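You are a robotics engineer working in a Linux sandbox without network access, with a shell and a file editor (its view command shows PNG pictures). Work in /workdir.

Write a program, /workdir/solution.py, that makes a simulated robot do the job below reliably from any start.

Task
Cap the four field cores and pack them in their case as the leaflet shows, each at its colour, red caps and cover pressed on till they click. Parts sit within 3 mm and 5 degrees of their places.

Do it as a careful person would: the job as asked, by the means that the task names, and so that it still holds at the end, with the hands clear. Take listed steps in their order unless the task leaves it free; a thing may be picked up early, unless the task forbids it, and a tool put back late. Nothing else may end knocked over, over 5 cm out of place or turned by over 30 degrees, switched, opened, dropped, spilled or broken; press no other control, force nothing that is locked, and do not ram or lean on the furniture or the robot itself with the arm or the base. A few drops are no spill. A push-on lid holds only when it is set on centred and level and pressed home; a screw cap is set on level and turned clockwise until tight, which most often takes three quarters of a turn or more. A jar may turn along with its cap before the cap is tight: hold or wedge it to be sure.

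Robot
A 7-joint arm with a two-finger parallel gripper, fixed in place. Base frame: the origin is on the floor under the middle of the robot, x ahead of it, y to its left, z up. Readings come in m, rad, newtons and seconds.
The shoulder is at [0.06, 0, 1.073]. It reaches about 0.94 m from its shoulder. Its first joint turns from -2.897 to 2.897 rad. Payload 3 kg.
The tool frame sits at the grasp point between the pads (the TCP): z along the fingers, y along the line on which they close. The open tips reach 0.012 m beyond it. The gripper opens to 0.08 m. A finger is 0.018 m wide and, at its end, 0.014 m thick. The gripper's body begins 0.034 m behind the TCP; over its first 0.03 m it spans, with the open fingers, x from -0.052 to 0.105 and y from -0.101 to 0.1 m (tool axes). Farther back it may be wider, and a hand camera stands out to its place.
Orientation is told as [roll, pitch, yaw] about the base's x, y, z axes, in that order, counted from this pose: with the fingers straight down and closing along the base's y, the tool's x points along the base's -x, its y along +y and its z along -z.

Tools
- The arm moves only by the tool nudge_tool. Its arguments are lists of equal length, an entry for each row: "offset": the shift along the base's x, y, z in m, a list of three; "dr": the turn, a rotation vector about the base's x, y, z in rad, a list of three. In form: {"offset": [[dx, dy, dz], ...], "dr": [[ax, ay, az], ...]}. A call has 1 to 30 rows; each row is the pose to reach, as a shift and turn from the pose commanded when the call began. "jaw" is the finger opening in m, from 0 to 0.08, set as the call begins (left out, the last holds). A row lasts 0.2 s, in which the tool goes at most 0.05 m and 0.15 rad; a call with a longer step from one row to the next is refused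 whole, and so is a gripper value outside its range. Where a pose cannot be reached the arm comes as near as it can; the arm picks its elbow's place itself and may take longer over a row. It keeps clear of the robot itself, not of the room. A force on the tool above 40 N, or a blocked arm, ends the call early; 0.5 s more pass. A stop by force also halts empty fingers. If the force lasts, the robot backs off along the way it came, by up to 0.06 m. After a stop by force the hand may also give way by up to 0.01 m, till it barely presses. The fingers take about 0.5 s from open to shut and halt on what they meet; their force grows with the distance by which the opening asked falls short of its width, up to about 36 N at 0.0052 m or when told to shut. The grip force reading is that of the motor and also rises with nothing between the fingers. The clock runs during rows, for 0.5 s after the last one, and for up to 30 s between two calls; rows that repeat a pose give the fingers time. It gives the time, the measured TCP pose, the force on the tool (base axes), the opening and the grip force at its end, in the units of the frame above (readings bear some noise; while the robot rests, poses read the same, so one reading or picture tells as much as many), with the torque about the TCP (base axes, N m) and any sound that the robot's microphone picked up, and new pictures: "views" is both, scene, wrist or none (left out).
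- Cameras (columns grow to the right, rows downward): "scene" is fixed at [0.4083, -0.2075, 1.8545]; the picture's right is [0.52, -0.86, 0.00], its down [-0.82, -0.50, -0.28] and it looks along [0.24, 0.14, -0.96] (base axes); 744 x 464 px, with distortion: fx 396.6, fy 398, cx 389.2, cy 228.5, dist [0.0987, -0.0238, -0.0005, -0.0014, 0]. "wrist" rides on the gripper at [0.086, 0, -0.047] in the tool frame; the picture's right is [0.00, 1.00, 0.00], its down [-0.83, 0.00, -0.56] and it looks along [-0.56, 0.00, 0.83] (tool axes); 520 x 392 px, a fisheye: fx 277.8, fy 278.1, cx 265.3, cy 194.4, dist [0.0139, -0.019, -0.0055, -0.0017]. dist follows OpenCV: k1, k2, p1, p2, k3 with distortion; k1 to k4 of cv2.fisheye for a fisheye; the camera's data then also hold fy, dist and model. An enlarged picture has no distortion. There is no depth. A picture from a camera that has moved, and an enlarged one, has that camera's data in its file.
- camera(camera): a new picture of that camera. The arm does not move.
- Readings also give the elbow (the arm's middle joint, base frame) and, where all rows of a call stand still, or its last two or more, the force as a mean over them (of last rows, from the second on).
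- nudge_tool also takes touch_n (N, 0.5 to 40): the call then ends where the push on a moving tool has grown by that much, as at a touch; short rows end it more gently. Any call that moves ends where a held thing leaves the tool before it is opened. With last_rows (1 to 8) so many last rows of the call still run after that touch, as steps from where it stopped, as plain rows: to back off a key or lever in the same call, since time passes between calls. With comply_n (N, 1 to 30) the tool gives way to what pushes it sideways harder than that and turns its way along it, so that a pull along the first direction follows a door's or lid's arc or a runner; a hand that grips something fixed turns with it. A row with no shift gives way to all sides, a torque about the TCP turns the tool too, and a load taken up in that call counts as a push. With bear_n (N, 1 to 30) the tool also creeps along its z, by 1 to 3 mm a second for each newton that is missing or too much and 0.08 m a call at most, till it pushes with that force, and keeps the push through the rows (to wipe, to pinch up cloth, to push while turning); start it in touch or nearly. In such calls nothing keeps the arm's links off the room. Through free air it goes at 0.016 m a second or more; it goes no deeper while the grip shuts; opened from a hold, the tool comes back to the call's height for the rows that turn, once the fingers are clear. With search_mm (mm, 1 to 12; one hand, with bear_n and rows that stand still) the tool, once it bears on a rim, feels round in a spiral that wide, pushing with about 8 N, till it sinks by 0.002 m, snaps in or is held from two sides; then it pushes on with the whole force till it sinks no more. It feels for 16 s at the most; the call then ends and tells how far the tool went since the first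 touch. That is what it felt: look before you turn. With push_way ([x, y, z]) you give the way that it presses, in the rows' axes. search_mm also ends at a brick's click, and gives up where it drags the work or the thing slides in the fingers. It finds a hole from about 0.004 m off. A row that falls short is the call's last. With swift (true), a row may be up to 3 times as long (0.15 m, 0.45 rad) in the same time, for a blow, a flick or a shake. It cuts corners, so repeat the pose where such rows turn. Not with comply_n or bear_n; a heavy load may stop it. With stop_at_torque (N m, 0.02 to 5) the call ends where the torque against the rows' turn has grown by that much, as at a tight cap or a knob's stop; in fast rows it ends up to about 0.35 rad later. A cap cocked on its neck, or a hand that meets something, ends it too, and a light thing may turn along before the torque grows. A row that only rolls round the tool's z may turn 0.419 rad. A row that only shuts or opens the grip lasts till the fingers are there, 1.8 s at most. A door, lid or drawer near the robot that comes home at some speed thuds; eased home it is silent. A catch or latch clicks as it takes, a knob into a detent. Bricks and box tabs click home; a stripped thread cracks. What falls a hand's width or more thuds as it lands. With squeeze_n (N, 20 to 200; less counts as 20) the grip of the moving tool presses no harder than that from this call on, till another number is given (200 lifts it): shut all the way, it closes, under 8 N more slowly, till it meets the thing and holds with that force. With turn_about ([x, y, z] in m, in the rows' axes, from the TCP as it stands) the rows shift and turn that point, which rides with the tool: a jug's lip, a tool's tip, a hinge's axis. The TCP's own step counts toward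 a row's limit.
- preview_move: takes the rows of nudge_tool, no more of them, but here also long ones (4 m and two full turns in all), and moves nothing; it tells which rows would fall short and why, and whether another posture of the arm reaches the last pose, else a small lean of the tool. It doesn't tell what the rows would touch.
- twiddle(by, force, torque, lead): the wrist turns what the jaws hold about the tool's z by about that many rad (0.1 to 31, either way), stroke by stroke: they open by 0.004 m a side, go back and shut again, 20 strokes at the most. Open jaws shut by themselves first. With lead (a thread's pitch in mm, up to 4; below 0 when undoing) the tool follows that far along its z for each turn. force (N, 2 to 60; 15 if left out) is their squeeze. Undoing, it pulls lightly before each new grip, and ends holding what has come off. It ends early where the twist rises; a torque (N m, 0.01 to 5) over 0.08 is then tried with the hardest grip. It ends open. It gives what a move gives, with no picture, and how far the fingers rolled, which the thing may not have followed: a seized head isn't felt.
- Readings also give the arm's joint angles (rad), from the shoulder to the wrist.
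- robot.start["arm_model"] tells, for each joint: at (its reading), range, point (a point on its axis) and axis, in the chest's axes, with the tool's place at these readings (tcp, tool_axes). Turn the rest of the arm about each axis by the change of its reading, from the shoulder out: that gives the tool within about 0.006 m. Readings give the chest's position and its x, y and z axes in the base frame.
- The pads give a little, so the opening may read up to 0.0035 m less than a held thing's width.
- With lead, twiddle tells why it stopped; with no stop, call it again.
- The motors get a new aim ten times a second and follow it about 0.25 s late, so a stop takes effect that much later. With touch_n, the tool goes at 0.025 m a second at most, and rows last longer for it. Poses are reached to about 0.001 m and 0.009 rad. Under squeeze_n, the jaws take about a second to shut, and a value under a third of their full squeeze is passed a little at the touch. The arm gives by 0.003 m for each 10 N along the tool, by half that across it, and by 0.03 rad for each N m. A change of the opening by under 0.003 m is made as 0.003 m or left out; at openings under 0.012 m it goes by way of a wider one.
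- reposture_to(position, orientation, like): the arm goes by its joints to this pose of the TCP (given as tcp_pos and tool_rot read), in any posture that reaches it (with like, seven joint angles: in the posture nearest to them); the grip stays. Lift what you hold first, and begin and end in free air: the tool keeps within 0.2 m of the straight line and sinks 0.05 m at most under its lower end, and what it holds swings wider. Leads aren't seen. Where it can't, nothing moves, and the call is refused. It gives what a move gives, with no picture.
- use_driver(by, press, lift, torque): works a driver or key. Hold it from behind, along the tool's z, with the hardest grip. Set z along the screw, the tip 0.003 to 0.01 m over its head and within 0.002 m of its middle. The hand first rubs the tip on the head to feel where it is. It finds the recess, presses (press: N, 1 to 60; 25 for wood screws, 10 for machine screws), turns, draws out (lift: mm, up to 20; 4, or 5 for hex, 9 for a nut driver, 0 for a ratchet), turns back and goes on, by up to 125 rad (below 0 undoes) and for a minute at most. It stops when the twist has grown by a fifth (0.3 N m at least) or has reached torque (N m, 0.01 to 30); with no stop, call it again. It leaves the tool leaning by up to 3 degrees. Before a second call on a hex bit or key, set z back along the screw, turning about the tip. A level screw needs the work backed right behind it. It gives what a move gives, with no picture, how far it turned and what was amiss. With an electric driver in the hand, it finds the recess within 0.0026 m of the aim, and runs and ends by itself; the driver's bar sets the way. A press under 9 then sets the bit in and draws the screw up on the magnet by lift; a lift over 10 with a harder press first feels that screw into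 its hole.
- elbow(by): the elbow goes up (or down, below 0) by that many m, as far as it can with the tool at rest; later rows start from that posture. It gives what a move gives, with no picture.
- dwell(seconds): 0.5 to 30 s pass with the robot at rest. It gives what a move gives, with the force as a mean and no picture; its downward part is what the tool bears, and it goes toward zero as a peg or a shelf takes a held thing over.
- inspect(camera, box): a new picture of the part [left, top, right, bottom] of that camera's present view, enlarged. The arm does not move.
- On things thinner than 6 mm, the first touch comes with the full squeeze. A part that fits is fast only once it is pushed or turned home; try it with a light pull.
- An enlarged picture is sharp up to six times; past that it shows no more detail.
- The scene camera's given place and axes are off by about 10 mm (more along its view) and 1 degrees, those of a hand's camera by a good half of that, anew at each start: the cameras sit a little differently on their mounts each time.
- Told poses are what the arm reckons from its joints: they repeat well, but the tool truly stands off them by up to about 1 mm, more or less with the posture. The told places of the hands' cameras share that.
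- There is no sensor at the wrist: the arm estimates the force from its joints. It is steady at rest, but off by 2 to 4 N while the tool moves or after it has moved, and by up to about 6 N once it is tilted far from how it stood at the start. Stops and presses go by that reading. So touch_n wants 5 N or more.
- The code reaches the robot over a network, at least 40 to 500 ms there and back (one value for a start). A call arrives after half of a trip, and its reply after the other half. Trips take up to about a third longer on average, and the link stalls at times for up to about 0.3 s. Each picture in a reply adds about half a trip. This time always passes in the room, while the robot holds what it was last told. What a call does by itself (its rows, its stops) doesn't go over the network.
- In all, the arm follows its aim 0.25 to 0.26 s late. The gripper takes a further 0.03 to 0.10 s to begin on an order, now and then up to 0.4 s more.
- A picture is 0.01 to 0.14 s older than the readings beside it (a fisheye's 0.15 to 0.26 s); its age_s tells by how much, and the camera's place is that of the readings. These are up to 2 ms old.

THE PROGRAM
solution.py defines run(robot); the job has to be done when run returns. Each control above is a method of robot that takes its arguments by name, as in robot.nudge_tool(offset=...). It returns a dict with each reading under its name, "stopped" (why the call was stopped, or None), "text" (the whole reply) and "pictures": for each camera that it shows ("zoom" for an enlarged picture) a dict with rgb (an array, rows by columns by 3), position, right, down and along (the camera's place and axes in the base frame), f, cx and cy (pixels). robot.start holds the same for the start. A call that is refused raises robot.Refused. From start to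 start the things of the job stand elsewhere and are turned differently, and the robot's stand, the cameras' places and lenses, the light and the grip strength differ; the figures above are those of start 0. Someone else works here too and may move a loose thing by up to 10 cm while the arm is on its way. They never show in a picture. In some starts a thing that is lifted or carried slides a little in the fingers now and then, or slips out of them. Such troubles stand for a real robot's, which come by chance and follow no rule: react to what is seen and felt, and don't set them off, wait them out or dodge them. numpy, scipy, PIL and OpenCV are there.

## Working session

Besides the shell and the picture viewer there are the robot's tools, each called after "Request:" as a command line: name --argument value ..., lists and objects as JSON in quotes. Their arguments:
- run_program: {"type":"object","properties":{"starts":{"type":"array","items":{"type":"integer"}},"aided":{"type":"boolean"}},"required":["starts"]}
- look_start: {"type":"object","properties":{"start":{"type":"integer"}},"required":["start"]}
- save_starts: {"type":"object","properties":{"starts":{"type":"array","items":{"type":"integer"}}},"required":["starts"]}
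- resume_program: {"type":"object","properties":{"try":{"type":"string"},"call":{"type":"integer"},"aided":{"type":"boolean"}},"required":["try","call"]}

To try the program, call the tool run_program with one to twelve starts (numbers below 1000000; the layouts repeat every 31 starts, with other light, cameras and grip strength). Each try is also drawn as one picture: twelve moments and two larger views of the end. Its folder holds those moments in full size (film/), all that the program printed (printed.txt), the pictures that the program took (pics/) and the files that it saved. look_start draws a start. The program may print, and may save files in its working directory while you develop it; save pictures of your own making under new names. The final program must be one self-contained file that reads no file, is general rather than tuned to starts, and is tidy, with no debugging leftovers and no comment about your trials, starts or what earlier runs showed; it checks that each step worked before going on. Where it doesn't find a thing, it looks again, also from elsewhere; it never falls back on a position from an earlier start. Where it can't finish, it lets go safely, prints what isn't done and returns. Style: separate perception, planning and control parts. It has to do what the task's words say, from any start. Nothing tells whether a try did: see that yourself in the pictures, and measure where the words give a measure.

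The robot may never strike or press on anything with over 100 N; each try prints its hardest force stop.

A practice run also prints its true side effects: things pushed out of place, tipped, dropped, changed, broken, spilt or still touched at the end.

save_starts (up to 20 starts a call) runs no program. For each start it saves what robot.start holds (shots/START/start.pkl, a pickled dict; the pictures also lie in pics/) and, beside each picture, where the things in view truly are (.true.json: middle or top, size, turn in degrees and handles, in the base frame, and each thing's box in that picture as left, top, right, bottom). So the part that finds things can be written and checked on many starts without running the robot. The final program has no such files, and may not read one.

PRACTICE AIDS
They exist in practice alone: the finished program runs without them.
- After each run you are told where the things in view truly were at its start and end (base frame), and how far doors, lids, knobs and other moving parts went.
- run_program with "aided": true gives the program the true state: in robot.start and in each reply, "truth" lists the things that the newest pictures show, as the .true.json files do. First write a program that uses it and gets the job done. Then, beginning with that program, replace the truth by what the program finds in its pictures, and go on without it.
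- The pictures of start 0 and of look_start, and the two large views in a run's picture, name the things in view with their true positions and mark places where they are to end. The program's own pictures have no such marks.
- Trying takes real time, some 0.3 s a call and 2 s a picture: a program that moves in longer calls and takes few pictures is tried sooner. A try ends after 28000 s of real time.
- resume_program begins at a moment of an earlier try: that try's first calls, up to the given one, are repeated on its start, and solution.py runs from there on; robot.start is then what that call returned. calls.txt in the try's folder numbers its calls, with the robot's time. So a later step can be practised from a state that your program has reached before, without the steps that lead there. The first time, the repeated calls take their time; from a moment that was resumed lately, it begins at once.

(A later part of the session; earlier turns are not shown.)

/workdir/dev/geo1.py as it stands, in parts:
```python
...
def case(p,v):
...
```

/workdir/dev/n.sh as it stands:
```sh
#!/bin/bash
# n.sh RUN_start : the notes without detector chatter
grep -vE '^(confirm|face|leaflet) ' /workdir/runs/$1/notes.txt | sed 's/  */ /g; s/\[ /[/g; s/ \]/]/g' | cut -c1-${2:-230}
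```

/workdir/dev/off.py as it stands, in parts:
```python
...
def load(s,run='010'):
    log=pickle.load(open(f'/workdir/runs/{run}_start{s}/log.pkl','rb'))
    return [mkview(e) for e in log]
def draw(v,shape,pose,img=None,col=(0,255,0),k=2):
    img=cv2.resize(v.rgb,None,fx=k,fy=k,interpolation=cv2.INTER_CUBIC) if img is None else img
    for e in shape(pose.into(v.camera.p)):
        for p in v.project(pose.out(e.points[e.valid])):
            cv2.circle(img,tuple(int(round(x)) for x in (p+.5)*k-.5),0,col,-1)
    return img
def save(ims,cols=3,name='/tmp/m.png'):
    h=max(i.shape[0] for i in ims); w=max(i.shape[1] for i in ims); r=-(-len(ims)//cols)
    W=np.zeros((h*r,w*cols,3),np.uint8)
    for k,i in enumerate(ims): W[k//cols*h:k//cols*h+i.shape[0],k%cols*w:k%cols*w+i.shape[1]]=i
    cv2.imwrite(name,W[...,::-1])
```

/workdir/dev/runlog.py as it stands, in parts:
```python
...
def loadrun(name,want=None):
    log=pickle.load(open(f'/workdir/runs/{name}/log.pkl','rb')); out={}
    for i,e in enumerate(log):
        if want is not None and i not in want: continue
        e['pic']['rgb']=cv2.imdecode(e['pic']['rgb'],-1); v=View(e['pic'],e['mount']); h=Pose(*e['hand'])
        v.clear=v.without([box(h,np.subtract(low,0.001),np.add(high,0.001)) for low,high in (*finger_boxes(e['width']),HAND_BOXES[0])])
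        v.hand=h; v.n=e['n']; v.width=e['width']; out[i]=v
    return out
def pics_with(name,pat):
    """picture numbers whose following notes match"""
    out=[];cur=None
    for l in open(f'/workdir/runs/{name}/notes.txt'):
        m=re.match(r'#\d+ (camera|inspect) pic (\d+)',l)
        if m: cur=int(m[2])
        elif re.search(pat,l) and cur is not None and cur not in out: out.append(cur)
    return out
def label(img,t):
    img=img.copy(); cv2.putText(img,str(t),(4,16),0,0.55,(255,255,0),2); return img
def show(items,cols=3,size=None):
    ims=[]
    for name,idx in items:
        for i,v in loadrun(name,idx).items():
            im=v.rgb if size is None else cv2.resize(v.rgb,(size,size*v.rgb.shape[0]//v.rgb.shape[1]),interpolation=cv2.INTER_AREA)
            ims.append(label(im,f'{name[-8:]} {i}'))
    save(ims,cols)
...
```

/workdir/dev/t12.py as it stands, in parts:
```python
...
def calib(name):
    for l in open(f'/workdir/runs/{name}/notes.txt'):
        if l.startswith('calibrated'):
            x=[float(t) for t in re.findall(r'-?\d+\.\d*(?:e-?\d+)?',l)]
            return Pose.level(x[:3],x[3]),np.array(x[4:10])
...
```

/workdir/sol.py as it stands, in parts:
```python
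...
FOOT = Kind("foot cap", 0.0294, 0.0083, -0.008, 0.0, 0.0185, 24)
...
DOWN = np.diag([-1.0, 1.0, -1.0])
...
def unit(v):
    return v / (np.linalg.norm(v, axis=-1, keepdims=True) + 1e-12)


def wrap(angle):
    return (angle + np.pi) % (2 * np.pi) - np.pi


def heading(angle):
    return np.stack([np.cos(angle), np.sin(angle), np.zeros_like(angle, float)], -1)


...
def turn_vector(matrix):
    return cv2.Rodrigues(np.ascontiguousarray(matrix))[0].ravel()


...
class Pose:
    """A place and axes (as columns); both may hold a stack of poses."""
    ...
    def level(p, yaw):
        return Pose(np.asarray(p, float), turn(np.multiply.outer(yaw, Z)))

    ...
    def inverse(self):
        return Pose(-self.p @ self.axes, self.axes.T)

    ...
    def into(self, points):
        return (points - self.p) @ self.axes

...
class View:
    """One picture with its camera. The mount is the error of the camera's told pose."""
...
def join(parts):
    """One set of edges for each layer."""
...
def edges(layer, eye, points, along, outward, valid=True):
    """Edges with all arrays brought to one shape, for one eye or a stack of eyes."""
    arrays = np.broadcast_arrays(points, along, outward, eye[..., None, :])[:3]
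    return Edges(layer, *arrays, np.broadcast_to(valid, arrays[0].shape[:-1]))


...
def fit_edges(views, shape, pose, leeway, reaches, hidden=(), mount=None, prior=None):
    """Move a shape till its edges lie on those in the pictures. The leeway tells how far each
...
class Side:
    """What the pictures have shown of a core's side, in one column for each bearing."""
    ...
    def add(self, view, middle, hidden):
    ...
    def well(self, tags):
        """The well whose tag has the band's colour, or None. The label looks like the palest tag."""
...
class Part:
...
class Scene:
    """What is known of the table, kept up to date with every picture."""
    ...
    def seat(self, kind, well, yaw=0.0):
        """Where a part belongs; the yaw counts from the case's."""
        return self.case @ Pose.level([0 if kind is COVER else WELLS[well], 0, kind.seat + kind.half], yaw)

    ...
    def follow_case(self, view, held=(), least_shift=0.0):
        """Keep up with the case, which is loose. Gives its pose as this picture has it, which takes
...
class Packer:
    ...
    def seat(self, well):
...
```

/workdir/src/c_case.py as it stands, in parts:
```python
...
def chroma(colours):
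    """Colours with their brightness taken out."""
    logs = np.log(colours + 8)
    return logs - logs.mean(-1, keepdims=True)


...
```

```bash
cd /workdir/dev; cat > t13.py <<'EOF'
from runlog import *
def sides():
    for f in sorted(glob.glob('/tmp/cores_*.pkl')):
        name,grey,tags,out=pickle.load(open(f,'rb'))
        for t,seen in out:
            S=Side(); hist=[]
            for i,p,sup,c,pic,clear,hid in seen:
                pic=dict(pic,rgb=cv2.imdecode(pic['rgb'],-1)); v=View(pic,np.zeros(6)); v.clear=clear
                S.add(v,p,hid); hist.append((i,sup,c,S.well(tags),S.label()))
            yield name,grey,tags,t,S,hist
if __name__=='__main__':
    rows=[];last=None
    for name,grey,tags,t,S,hist in sides():
        if name!=last: print(name,'tags',np.round(tags-grey,2)[:,[0,2]].tolist()); last=name
        col=chroma(np.median(S.colours[:,np.isfinite(S.grain)],0))-grey
        w,(b,sure)=hist[-1][3:]
        print('   ',len(hist),w,int(sure),round(np.degrees(wrap(b+np.pi/2-np.radians(t['yaw'])))),'n',len(col),'med',np.round(np.median(col,0)[[0,2]],2),'sup %.2f'%min(h[1] for h in hist))
        if name.startswith('013'):
            k=int(round((t['yaw']-90)/2)); im=np.roll(S.colours,90-k,1).astype(np.uint8)[::-1]
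            rows.append(cv2.resize(im,None,fx=4,fy=4,interpolation=cv2.INTER_NEAREST))
    save([np.pad(r,((2,2),(4,4),(0,0))) for r in rows],2)
EOF
python3 t13.py
```

```text
010_start0 tags [[0.49000000953674316, -0.7699999809265137], [-0.17000000178813934, -0.10000000149011612], [-0.44999998807907104, 0.5], [-0.0, 0.0]]
    3 None 0 82 n 38 med [ 0.2  -0.26] sup 0.81
    8 1 0 2 n 77 med [-0.13 -0.27] sup 0.79
    3 2 0 63 n 60 med [-0.38  0.42] sup 0.74
    7 3 1 2 n 71 med [ 0.13 -0.16] sup 0.58
010_start1 tags [[0.47999998927116394, -0.7699999809265137], [-0.2199999988079071, -0.10000000149011612], [-0.5, 0.5299999713897705], [0.029999999329447746, -0.029999999329447746]]
    2 0 0 138 n 38 med [ 0.75 -1.2 ] sup 0.77
    12 1 1 3 n 125 med [-0.11 -0.26] sup 0.71
    7 2 1 -3 n 61 med [ 0.14 -0.17] sup 0.75
    6 3 0 -75 n 74 med [ 0.12 -0.15] sup 0.75
010_start11 tags [[0.12999999523162842, -0.15000000596046448], [0.49000000953674316, -0.7900000214576721], [-0.23000000417232513, -0.09000000357627869], [-0.5299999713897705, 0.5600000023841858]]
    3 1 0 2 n 42 med [ 0.21 -0.26] sup 0.82
    4 2 0 77 n 63 med [-0.12 -0.25] sup 0.78
    3 3 0 89 n 60 med [-0.44  0.5 ] sup 0.82
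    14 0 0 -58 n 133 med [ 0.11 -0.13] sup 0.70
010_start18 tags [[0.3400000035762787, -0.5899999737739563], [-0.23000000417232513, -0.11999999731779099], [-0.49000000953674316, 0.5299999713897705], [-0.009999999776482582, 0.009999999776482582]]
    1 None 0 129 n 0 med [nan nan] sup 0.89
    7 1 0 -1 n 60 med [-0.09 -0.25] sup 0.81
    5 2 0 9 n 68 med [-0.39  0.45] sup 0.83
    6 3 0 51 n 76 med [ 0.11 -0.14] sup 0.76
010_start23 tags [[0.25, -0.4099999964237213], [-0.23999999463558197, -0.10000000149011612], [-0.5, 0.5199999809265137], [-0.019999999552965164, 0.03999999910593033]]
    4 0 0 -107 n 69 med [ 0.73 -1.17] sup 0.47
    11 1 0 59 n 111 med [-0.13 -0.24] sup 0.74
    6 2 0 5 n 92 med [-0.39  0.46] sup 0.73
    9 0 0 -79 n 76 med [ 0.12 -0.16] sup 0.65
010_start26 tags [[0.4399999976158142, -0.6700000166893005], [-0.20000000298023224, -0.10000000149011612], [-0.44999998807907104, 0.49000000953674316], [0.029999999329447746, -0.029999999329447746]]
    5 0 0 -75 n 60 med [ 0.73 -1.14] sup 0.68
    4 1 0 68 n 68 med [-0.15 -0.26] sup 0.80
    1 2 0 -37 n 38 med [-0.43  0.48] sup 0.84
    5 None 0 1 n 40 med [ 0.19 -0.23] sup 0.70
010_start3 tags [[0.46000000834465027, -0.699999988079071], [-0.23999999463558197, -0.10000000149011612], [-0.47999998927116394, 0.5299999713897705], [0.019999999552965164, -0.009999999776482582]]
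    4 0 0 -9 n 59 med [ 0.74 -1.16] sup 0.73
    10 1 1 -1 n 122 med [-0.07 -0.27] sup 0.77
    3 2 0 2 n 58 med [-0.15  0.21] sup 0.85
    8 3 0 7 n 64 med [ 0.12 -0.15] sup 0.68
010_start30 tags [[0.4399999976158142, -0.6899999976158142], [-0.25999999046325684, -0.12999999523162842], [-0.49000000953674316, 0.5600000023841858], [0.019999999552965164, -0.029999999329447746]]
    3 0 0 -6 n 57 med [ 0.76 -1.19] sup 0.88
    5 1 0 2 n 78 med [-0.14 -0.24] sup 0.84
    1 2 0 19 n 35 med [-0.4   0.46] sup 0.81
    6 None 0 -4 n 35 med [ 0.13 -0.17] sup 0.69
010_start6 tags [[0.4699999988079071, -0.7400000095367432], [-0.23999999463558197, -0.11999999731779099], [-0.44999998807907104, 0.5099999904632568], [0.009999999776482582, -0.009999999776482582]]
    2 None 0 67 n 38 med [ 0.21 -0.28] sup 0.81
    7 1 0 56 n 58 med [-0.15 -0.26] sup 0.76
    5 2 0 -3 n 72 med [-0.34  0.4 ] sup 0.50
    4 3 1 0 n 58 med [ 0.19 -0.24] sup 0.83
010_start8 tags [[0.3799999952316284, -0.6100000143051147], [-0.20999999344348907, -0.11999999731779099], [-0.44999998807907104, 0.49000000953674316], [0.029999999329447746, -0.029999999329447746]]
    2 0 0 90 n 31 med [ 0.24 -0.3 ] sup 0.87
    11 1 0 5 n 89 med [-0.16 -0.25] sup 0.75
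    4 2 0 0 n 70 med [-0.42  0.47] sup 0.77
    5 None 0 83 n 15 med [ 0.11 -0.14] sup 0.70
013_start19 tags [[0.41999998688697815, -0.6899999976158142], [-0.30000001192092896, -0.10999999940395355], [-0.4699999988079071, 0.5099999904632568], [0.0, 0.009999999776482582]]
    13 0 1 0 n 171 med [ 0.71 -1.11] sup 0.73
    10 1 1 -1 n 136 med [-0.1  -0.27] sup 0.78
    7 2 1 1 n 88 med [-0.14  0.18] sup 0.76
    8 3 1 0 n 160 med [ 0.16 -0.21] sup 0.71
013_start31 tags [[0.5, -0.7799999713897705], [-0.23999999463558197, -0.10999999940395355], [-0.38999998569488525, 0.46000000834465027], [0.029999999329447746, -0.029999999329447746]]
    7 0 1 1 n 164 med [ 0.67 -1.02] sup 0.69
    10 1 1 0 n 141 med [-0.11 -0.25] sup 0.73
    7 2 1 1 n 123 med [-0.31  0.36] sup 0.72
    5 3 0 0 n 113 med [ 0.13 -0.16] sup 0.72
013_start32 tags [[0.44999998807907104, -0.7300000190734863], [-0.20999999344348907, -0.12999999523162842], [-0.4099999964237213, 0.46000000834465027], [-0.0, -0.0]]
    6 0 1 0 n 146 med [ 0.64 -0.98] sup 0.67
    11 1 1 1 n 163 med [-0.05 -0.28] sup 0.74
    7 2 1 -2 n 68 med [ 0.16 -0.2 ] sup 0.71
    8 3 1 -1 n 149 med [ 0.13 -0.16] sup 0.68
013_start33 tags [[0.5, -0.7799999713897705], [-0.20999999344348907, -0.11999999731779099], [-0.44999998807907104, 0.5], [0.019999999552965164, -0.029999999329447746]]
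    8 0 1 0 n 151 med [ 0.71 -1.11] sup 0.78
    14 1 1 2 n 157 med [-0.1  -0.27] sup 0.71
    8 2 1 0 n 96 med [-0.23  0.29] sup 0.77
    8 3 1 1 n 88 med [ 0.14 -0.17] sup 0.63
013_start36 tags [[0.5, -0.7799999713897705], [-0.2199999988079071, -0.11999999731779099], [-0.4099999964237213, 0.47999998927116394], [0.029999999329447746, -0.029999999329447746]]
    18 0 1 -1 n 159 med [ 0.67 -1.03] sup 0.54
    9 1 1 2 n 117 med [-0.07 -0.26] sup 0.65
    7 2 1 0 n 81 med [ 0.08 -0.07] sup 0.72
    9 3 1 2 n 143 med [ 0.13 -0.16] sup 0.67
013_start39 tags [[0.20000000298023224, -0.41999998688697815], [-0.20999999344348907, -0.10999999940395355], [-0.44999998807907104, 0.4699999988079071], [-0.029999999329447746, 0.009999999776482582]]
    14 0 0 -122 n 52 med [ 0.75 -1.17] sup 0.78
    27 1 0 4 n 121 med [-0.09 -0.25] sup 0.75
    20 2 0 1 n 60 med [-0.28  0.35] sup 0.70
    26 0 1 0 n 106 med [ 0.12 -0.15] sup 0.73
numpy/_core/fromnumeric.py:3860: RuntimeWarning: Mean of empty slice.
  return _methods._mean(a, axis=axis, dtype=dtype,
numpy/_core/_methods.py:136: RuntimeWarning: invalid value encountered in divide
  ret = um.true_divide(
```

View /tmp/m.png

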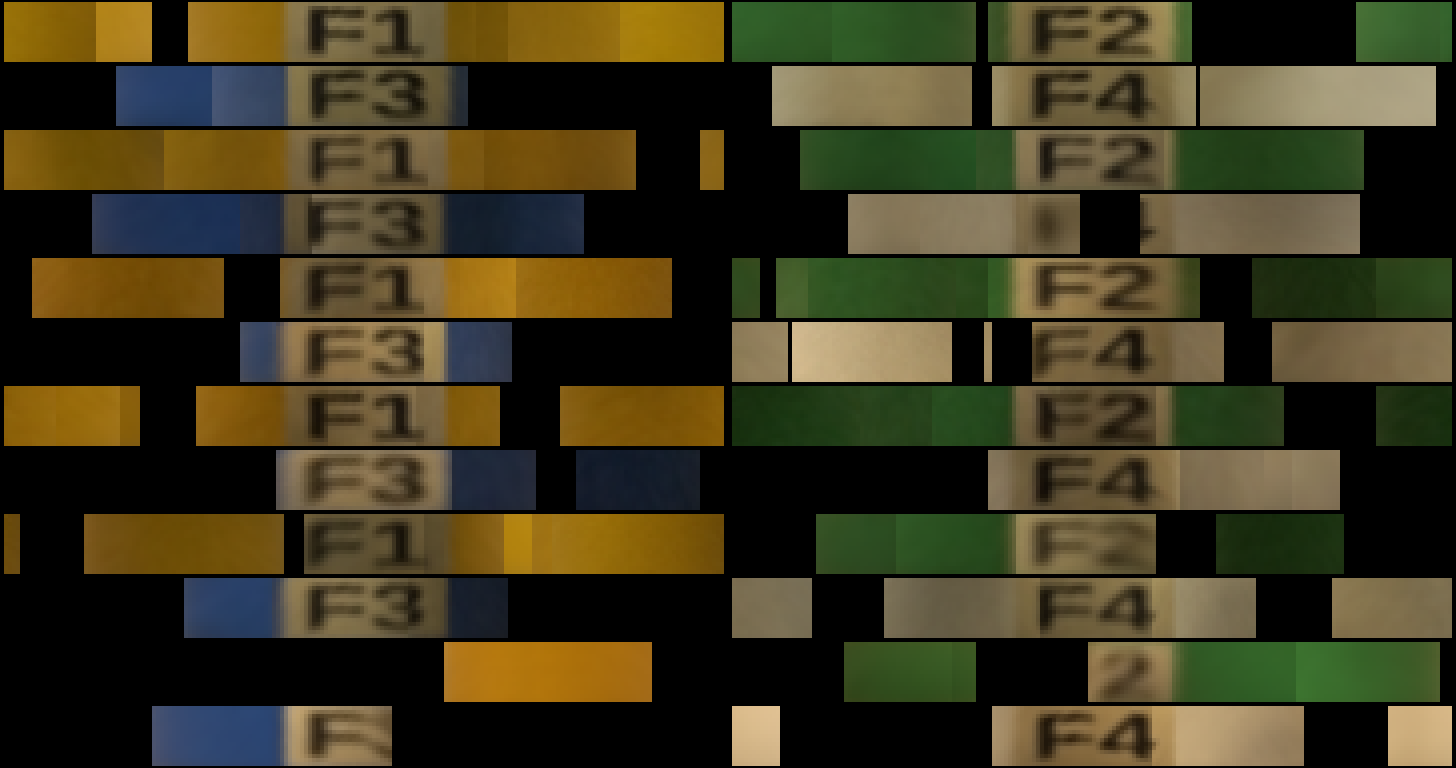

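```bash
cd /workdir; dev/n.sh 013_start31 150 | grep -B9 -A7 'fingers missed' | cut -c1-150; echo; dev/n.sh 013_start33 150 | grep -B24 -A3 'does not go home' | cut -c1-150
```

```text
#24 camera pic 10 
grasp foot cap [0.6367 0.2711 0.7584 -0. -0. 2.9671] 0.02 True
#25 t68 3 {'jaw': 0.0748} -> [0.6369 0.271 0.79] [0.003 0. 2.963] w 0.075 F [1. 0. -0.] 
#26 t71 9 {'touch_n': 7} -> [0.6373 0.2708 0.7584] [0.002 0. 2.963] w 0.075 F [-0. -1. 1.] 
#27 t74 4 {'jaw': 0.0, 'squeeze_n': 24} -> [0.6371 0.2707 0.7581] [0.003 0. 2.971] w 0. F [-1. -1. 0.] 
took [-0.0005 -0.0003 0.0099] 0.
#28 t76 4 {'jaw': 0.0668} -> [0.6371 0.2707 0.7581] [0.003 0. 2.971] w 0.067 F [-1. -0. 0.] 
#29 t78 4 {} -> [0.6367 0.2713 0.794] [0.002 0. 2.971] w 0.067 F [0. -1. -0.] 
#30 t79 3 {'jaw': 0.08} -> [0.6363 0.2713 0.8235] [0.002 0. 2.971] w 0.08 F [0. -2. 0.] 
SETBACK the fingers missed a foot cap
grasp foot cap [0.6367 0.2711 0.7584 -0. -0. 2.9671] 0.02 False
grasp foot cap [0.6367 0.2711 0.7584 -0. -0. 2.9671] 0.02 True
route 0.02 0.8234 2
#31 t80 2 {} -> [0.6364 0.2715 0.8216] [0.002 0. 2.971] w 0.08 F [1. -1. 0.] 
#32 camera pic 11 
SETBACK a foot cap is not where it was
grasp foot cap [0.5919 0.3774 0.7584 -0. -0. 2.9671] 0.02 False

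#143 inspect pic 34 
held core [0.0003 0.0008 -0.0003] 0.0052 0.839 118
case [0.0002 0.0009 0.0003] 0.0004 0.9583 72
align [-0.0001 0.0001 0.0008 0.0025 0.0046 -0.0022]
#144 t303 4 {} -> [0.4849 0.3 0.8168] [0.002 0.007 -0.789] w 0.0533 F [-1. -1. -1.] 
#145 t306 15 {'touch_n': 12} -> [0.4857 0.3004 0.8111] [0.002 0.014 -0.787] w 0.0533 F [-1. 0. 1.] stopped in row 10: the force on the tool changed by
touch [0.0004 0.0003 0.0127 0.0103 0.0053 0.0022] [-0.9 0.5 0.6]
#146 t308 5 {} -> [0.4853 0.3 0.8339] [-0.002 0.005 -0.787] w 0.0533 F [-0. -0. -3.] 
#147 inspect pic 35 
held core [-0.0001 0.0003 0.0002] 0.0019 0.8103 116
case [-0. 0.0001 0.0005] -0.0002 0.9306 72
align [-0. -0. 0.0005 -0.0018 -0.0005 -0.0023]
#148 t310 4 {} -> [0.4852 0.3001 0.817] [-0.002 0.005 -0.787] w 0.0533 F [0. -0. 0.] 
#149 t312 15 {'touch_n': 12} -> [0.4854 0.3004 0.8111] [0. 0.01 -0.787] w 0.0533 F [-1. 0. 2.] stopped in row 10: the force on the tool changed by as 
touch [0.0001 0.0004 0.0127 0.0068 0.0027 0.0023] [-0.8 0. 2.2]
#150 t314 5 {} -> [0.4849 0.2995 0.8336] [-0.001 0.004 -0.787] w 0.0533 F [-0. 0. -2.] 
#151 inspect pic 36 
held core [0.0002 0.0002 0.0002] 0.0001 0.8462 117
case [0.0003 -0.0001 0.0004] 0.0002 0.9859 71
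align [0.0002 0.0002 0.0005 0. -0.0001 -0.0021]
#152 t316 4 {} -> [0.4851 0.2995 0.8173] [-0.001 0.004 -0.787] w 0.0533 F [-1. -0. -2.] 
#153 t319 15 {'touch_n': 12} -> [0.4856 0.2998 0.8112] [-0.005 0.012 -0.796] w 0.0533 F [-1. -2. 1.] stopped in row 10: the force on the tool changed 
touch [0.0005 0.0001 0.0131 0.0029 0.0085 -0.0068] [-1. -1.8 1.4]
#154 t321 5 {} -> [0.485 0.2994 0.8329] [0.002 0.002 -0.796] w 0.0533 F [-1. 0. -2.] 
SETBACK a core does not go home
best park [0.4102 0.194 0.7787 0.0011 0.0039 -0.496] 0.02
route 0.02 0.8437 2
#155 t322 2 {} -> [0.4851 0.2994 0.8426] [0.002 0.002 -0.796] w 0.0533 F [-1. -1. -2.] 
```

```bash
cd /workdir/dev; python3 -c "
from runlog import *
print(pics_with('013_start33','^seated foot'))
show([('013_start33',[18,34,35]),('013_start19',[12,15,29])],3,520)
"
```

```text
[12, 15, 18, 21]
```

View /tmp/m.png

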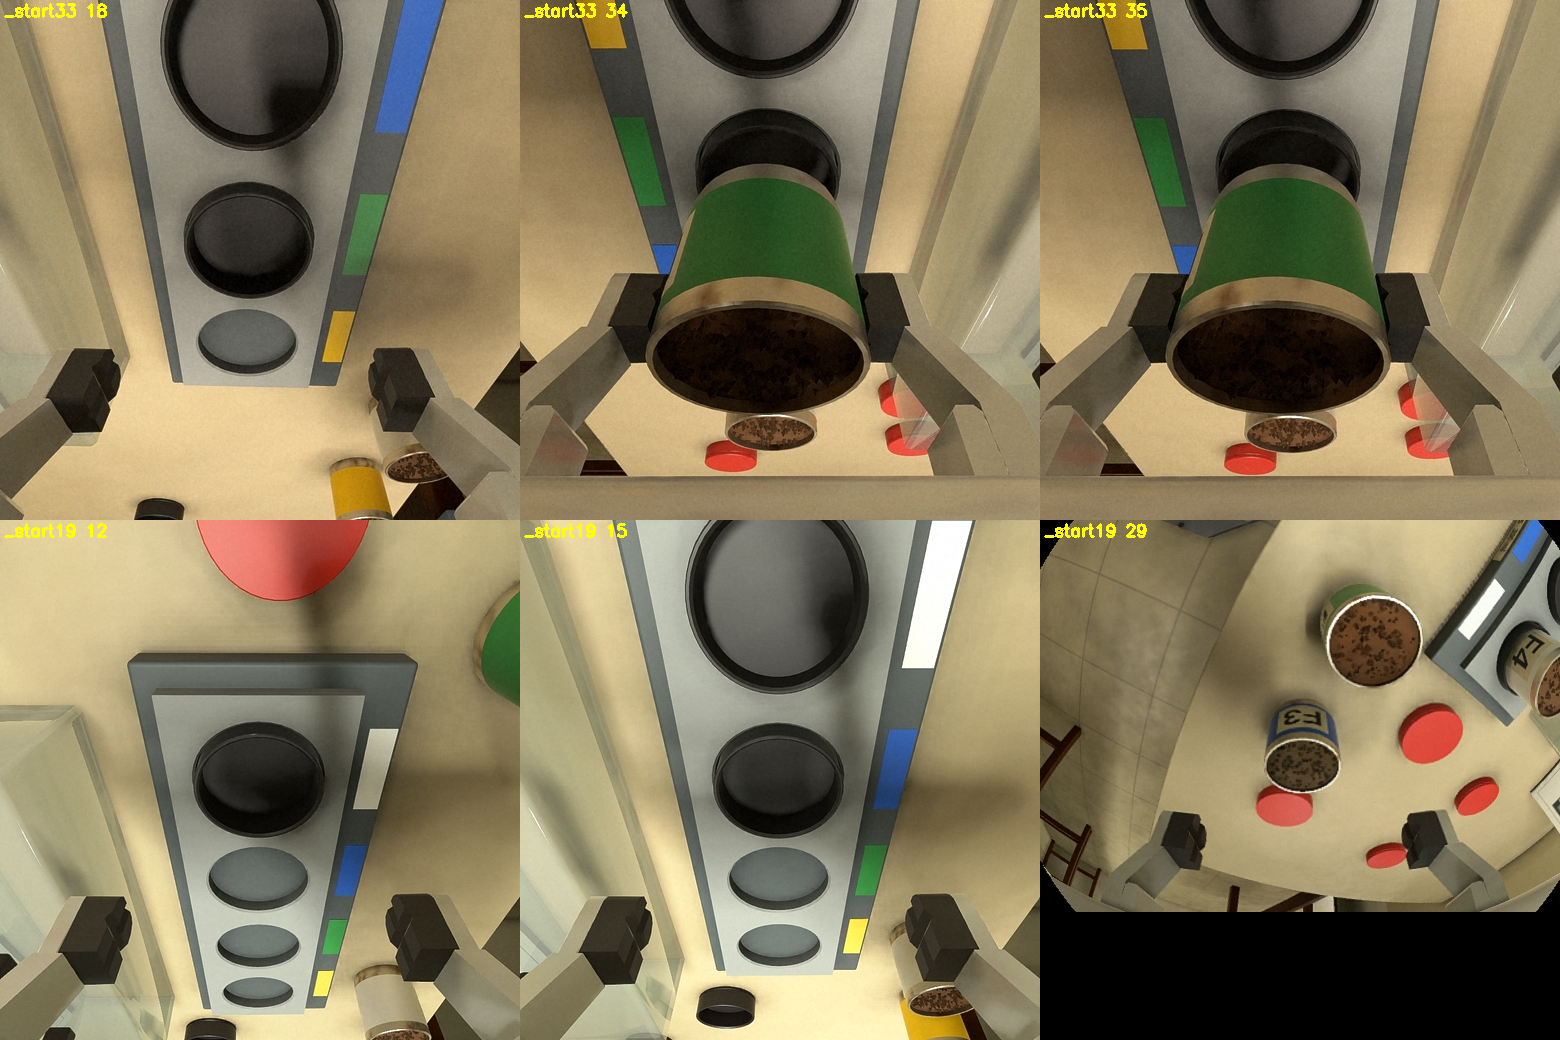

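```bash
cd /workdir/dev; cat > t14.py <<'EOF'
from runlog import *
from t12 import calib
def rim_shape(rin,near=0.0):
    ring=heading(np.linspace(0,2*np.pi,120,endpoint=False)); along=np.cross(Z,ring)
    def shape(eye):
        facing=(ring*unit((eye[...,None,:]-FOOT.radius*ring)*(X+Y))).sum(-1)
        return join([edges('light',eye,FOOT.radius*ring+FOOT.half*Z,along,ring,facing<0.0),
                     edges('light',eye,rin*ring+FOOT.half*Z,along,ring,facing>near)])
    return shape
ims=[]
for s in (19,32,33,39,31,36):
    n=f'013_start{s}'; case,mount=calib(n)
    H=loadrun(n,pics_with(n,'^held foot')); S=loadrun(n,pics_with(n,'^seated foot'))
    for i,v in list(H.items())[:2]:
        pose=Pose.level(v.hand.p-0.0102*Z,Pose(v.hand.p,v.hand.axes@DOWN).yaw); line=''
        for rin in (0.0268,0.0272,0.0276):
            f=fit_edges([v],rim_shape(rin),pose,(0.01,0.001,0.01,0.01,0.1,0),(0.002,0.0015,0.001,0.001))
            o=pose.inverse()@f.pose; line+=f" | {np.round(o.p*1000,1)} {turn_vector(o.axes)[1]:.3f} {f.support:.2f}"
        print(s,i,line)
    ims.append(draw(v,rim_shape(.0272),f.pose,k=1))
    for (i,v),w in zip(S.items(),(3,2,1,0)):
        sc=Scene(case,None,None); sc.seated=[Part(FOOT,sc.case.inverse()@sc.seat(FOOT,k)) for k in range(w,4)]
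        c=sc.follow_case(v); seat=c@sc.seated[0].pose; line=''
        for rin in (0.0268,0.0272,0.0276):
            f=fit_edges([v],rim_shape(rin),seat,(0.002,0.002,0.0,0,0,0),(0.002,0.0015,0.001,0.001))
            line+=f" | {np.round(seat.into(f.pose.p)[:2]*1000,1)} {f.support:.2f}"
        print('   seated',w,line, np.round(f.pose.p,4))
save(ims,3)
EOF
python3 t14.py
```

```text
19 11  | [-1.8  0.5  1.2] -0.008 1.00 | [-1.   0.5  0.9] -0.007 1.00 | [-0.3  0.5  0.6] -0.006 1.00
19 14  | [-0.   0.3  0.6] -0.007 0.91 | [0.8 0.3 0.3] -0.006 0.91 | [ 0.6 -0.1  0.3] -0.008 0.95
   seated 3  | [ 0.8 -0.2] 0.57 | [ 1.4 -0.2] 0.97 | [ 1.1 -0.2] 0.96 [ 0.5546 -0.0853  0.7651]
   seated 2  | [ 0.6 -0.3] 0.57 | [ 1.2 -0.3] 0.98 | [ 0.9 -0.3] 0.97 [ 0.5546 -0.0085  0.7647]
   seated 1  | [1.3 0.6] 0.92 | [1.  0.6] 0.99 | [0.7 0.6] 0.99 [0.5554 0.0672 0.765 ]
   seated 0  | [ 0.5 -0.2] 0.61 | [ 1.  -0.1] 0.97 | [ 0.8 -0.2] 0.98 [0.5547 0.1433 0.7649]
32 11  | [-1.5  1.   0.6] -0.005 0.88 | [-0.8  1.1  0.4] -0.004 0.90 | [-0.3  1.1  0.2] -0.002 0.89
32 15  | [-1.9  0.9  1. ] -0.005 0.94 | [-1.1  0.9  0.7] -0.006 0.94 | [-0.4  1.   0.4] -0.004 0.95
   seated 3  | [1.5 0.2] 0.94 | [1.2 0.3] 0.97 | [1.  0.3] 0.96 [0.5228 0.2607 0.7641]
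   seated 2  | [ 0.2 -0.1] 0.58 | [ 0.7 -0.1] 0.97 | [ 0.4 -0.1] 0.96 [0.4685 0.3146 0.7637]
   seated 1  | [ 0.3 -0. ] 0.57 | [0.8 0. ] 0.96 | [0.5 0. ] 0.94 [0.4151 0.3683 0.7637]
   seated 0  | [0.8 0.2] 0.58 | [1.3 0.2] 0.93 | [1.  0.2] 0.95 [0.3621 0.4219 0.7637]
33 11  | [ 0.2 -0.2  0.9] -0.007 0.95 | [ 0.8 -0.3  0.7] -0.005 0.95 | [ 1.4 -0.3  0.4] -0.003 0.95
33 14  | [ 0.1 -0.4  1. ] -0.010 0.91 | [ 0.3 -0.1  0.8] -0.017 0.82 | [ 1.5 -0.5  0.5] -0.008 0.88
   seated 3  | [ 1.2 -0.5] 0.91 | [ 0.9 -0.5] 0.97 | [ 0.6 -0.5] 0.95 [0.5928 0.1918 0.7651]
   seated 2  | [1.  0.1] 0.57 | [1.4 0.1] 0.97 | [1.2 0.1] 0.97 [0.5398 0.2456 0.7654]
   seated 1  | [ 0.7 -0. ] 0.57 | [ 1.3 -0. ] 0.97 | [ 1. -0.] 0.97 [0.4861 0.2991 0.7656]
   seated 0  | [ 0.5 -0.2] 0.59 | [ 1.1 -0.2] 0.97 | [ 0.8 -0.2] 0.97 [0.4321 0.353  0.7656]
39 11  | [-2.3 -0.4  1.1] -0.015 0.92 | [-1.7 -0.4  0.9] -0.013 0.95 | [-1.8 -0.1  1. ] -0.008 0.86
39 14  | [-2.1 -0.6  0.7] -0.017 0.92 | [-1.5 -0.7  0.5] -0.015 0.94 | [-0.9 -0.7  0.3] -0.012 0.92
   seated 3  | [1.5 0.1] 0.91 | [1.2 0.1] 0.95 | [0.9 0.1] 0.97 [0.5229 0.2626 0.7635]
   seated 2  | [1.  0.3] 0.57 | [1.5 0.3] 0.97 | [1.2 0.3] 0.95 [0.4694 0.3165 0.7634]
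   seated 1  | [0.7 0. ] 0.57 | [1.1 0.1] 0.90 | [0.9 0.1] 0.88 [0.4152 0.3703 0.763 ]
   seated 0  | [0.8 0.1] 0.57 | [1.3 0.1] 0.94 | [1.  0.1] 0.92 [0.362  0.4239 0.7632]
31 13  | [-0.7 -0.1  0.8] -0.023 0.89 | [-0.7  0.3  1. ] -0.018 0.89 | [-0.3  0.3  0.8] -0.015 0.92
31 16  | [-1.1  0.3  0.3] -0.016 0.73 | [-0.5  0.3  0.1] -0.012 0.74 | [ 0.1  0.4 -0.1] -0.009 0.76
   seated 3  | [ 1.5 -0.2] 0.95 | [ 1.2 -0.2] 0.95 | [ 0.9 -0.2] 0.93 [ 0.6554 -0.1344  0.7649]
   seated 2  | [1.5 0.2] 0.90 | [1.2 0.1] 0.94 | [0.9 0.1] 0.94 [ 0.6556 -0.0579  0.7645]
   seated 1  | [1.8 0.4] 0.84 | [1.5 0.4] 0.88 | [1.2 0.5] 0.87 [0.6557 0.0175 0.7643]
   seated 0  | [1.4 0.3] 0.88 | [1.  0.3] 0.86 | [0.8 0.3] 0.88 [0.6556 0.0943 0.7643]
36 11  | [-1.6 -0.6  0.4] -0.007 0.88 | [-1.3 -0.5  0.4] -0.004 0.91 | [-0.5 -0.6  0.1] -0.004 0.95
36 14  | [-1.4 -0.5  0.8] -0.010 0.92 | [-0.8 -0.4  0.6] -0.008 0.95 | [-0.2 -0.5  0.4] -0.007 0.97
   seated 3  | [1.1 0.6] 0.59 | [1.5 0.5] 0.97 | [1.3 0.6] 0.97 [0.4888 0.3694 0.7655]
   seated 2  | [ 1.5 -0.1] 0.93 | [ 1.2 -0. ] 0.97 | [ 1. -0.] 0.97 [0.4342 0.4229 0.7651]
   seated 1  | [0.9 0.3] 0.58 | [1.3 0.2] 0.97 | [1.1 0.2] 0.98 [0.3806 0.4767 0.7652]
   seated 0  | [ 0.7 -0.1] 0.58 | [ 1.2 -0.1] 0.98 | [ 0.9 -0.1] 0.97 [0.3263 0.5302 0.7651]
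```

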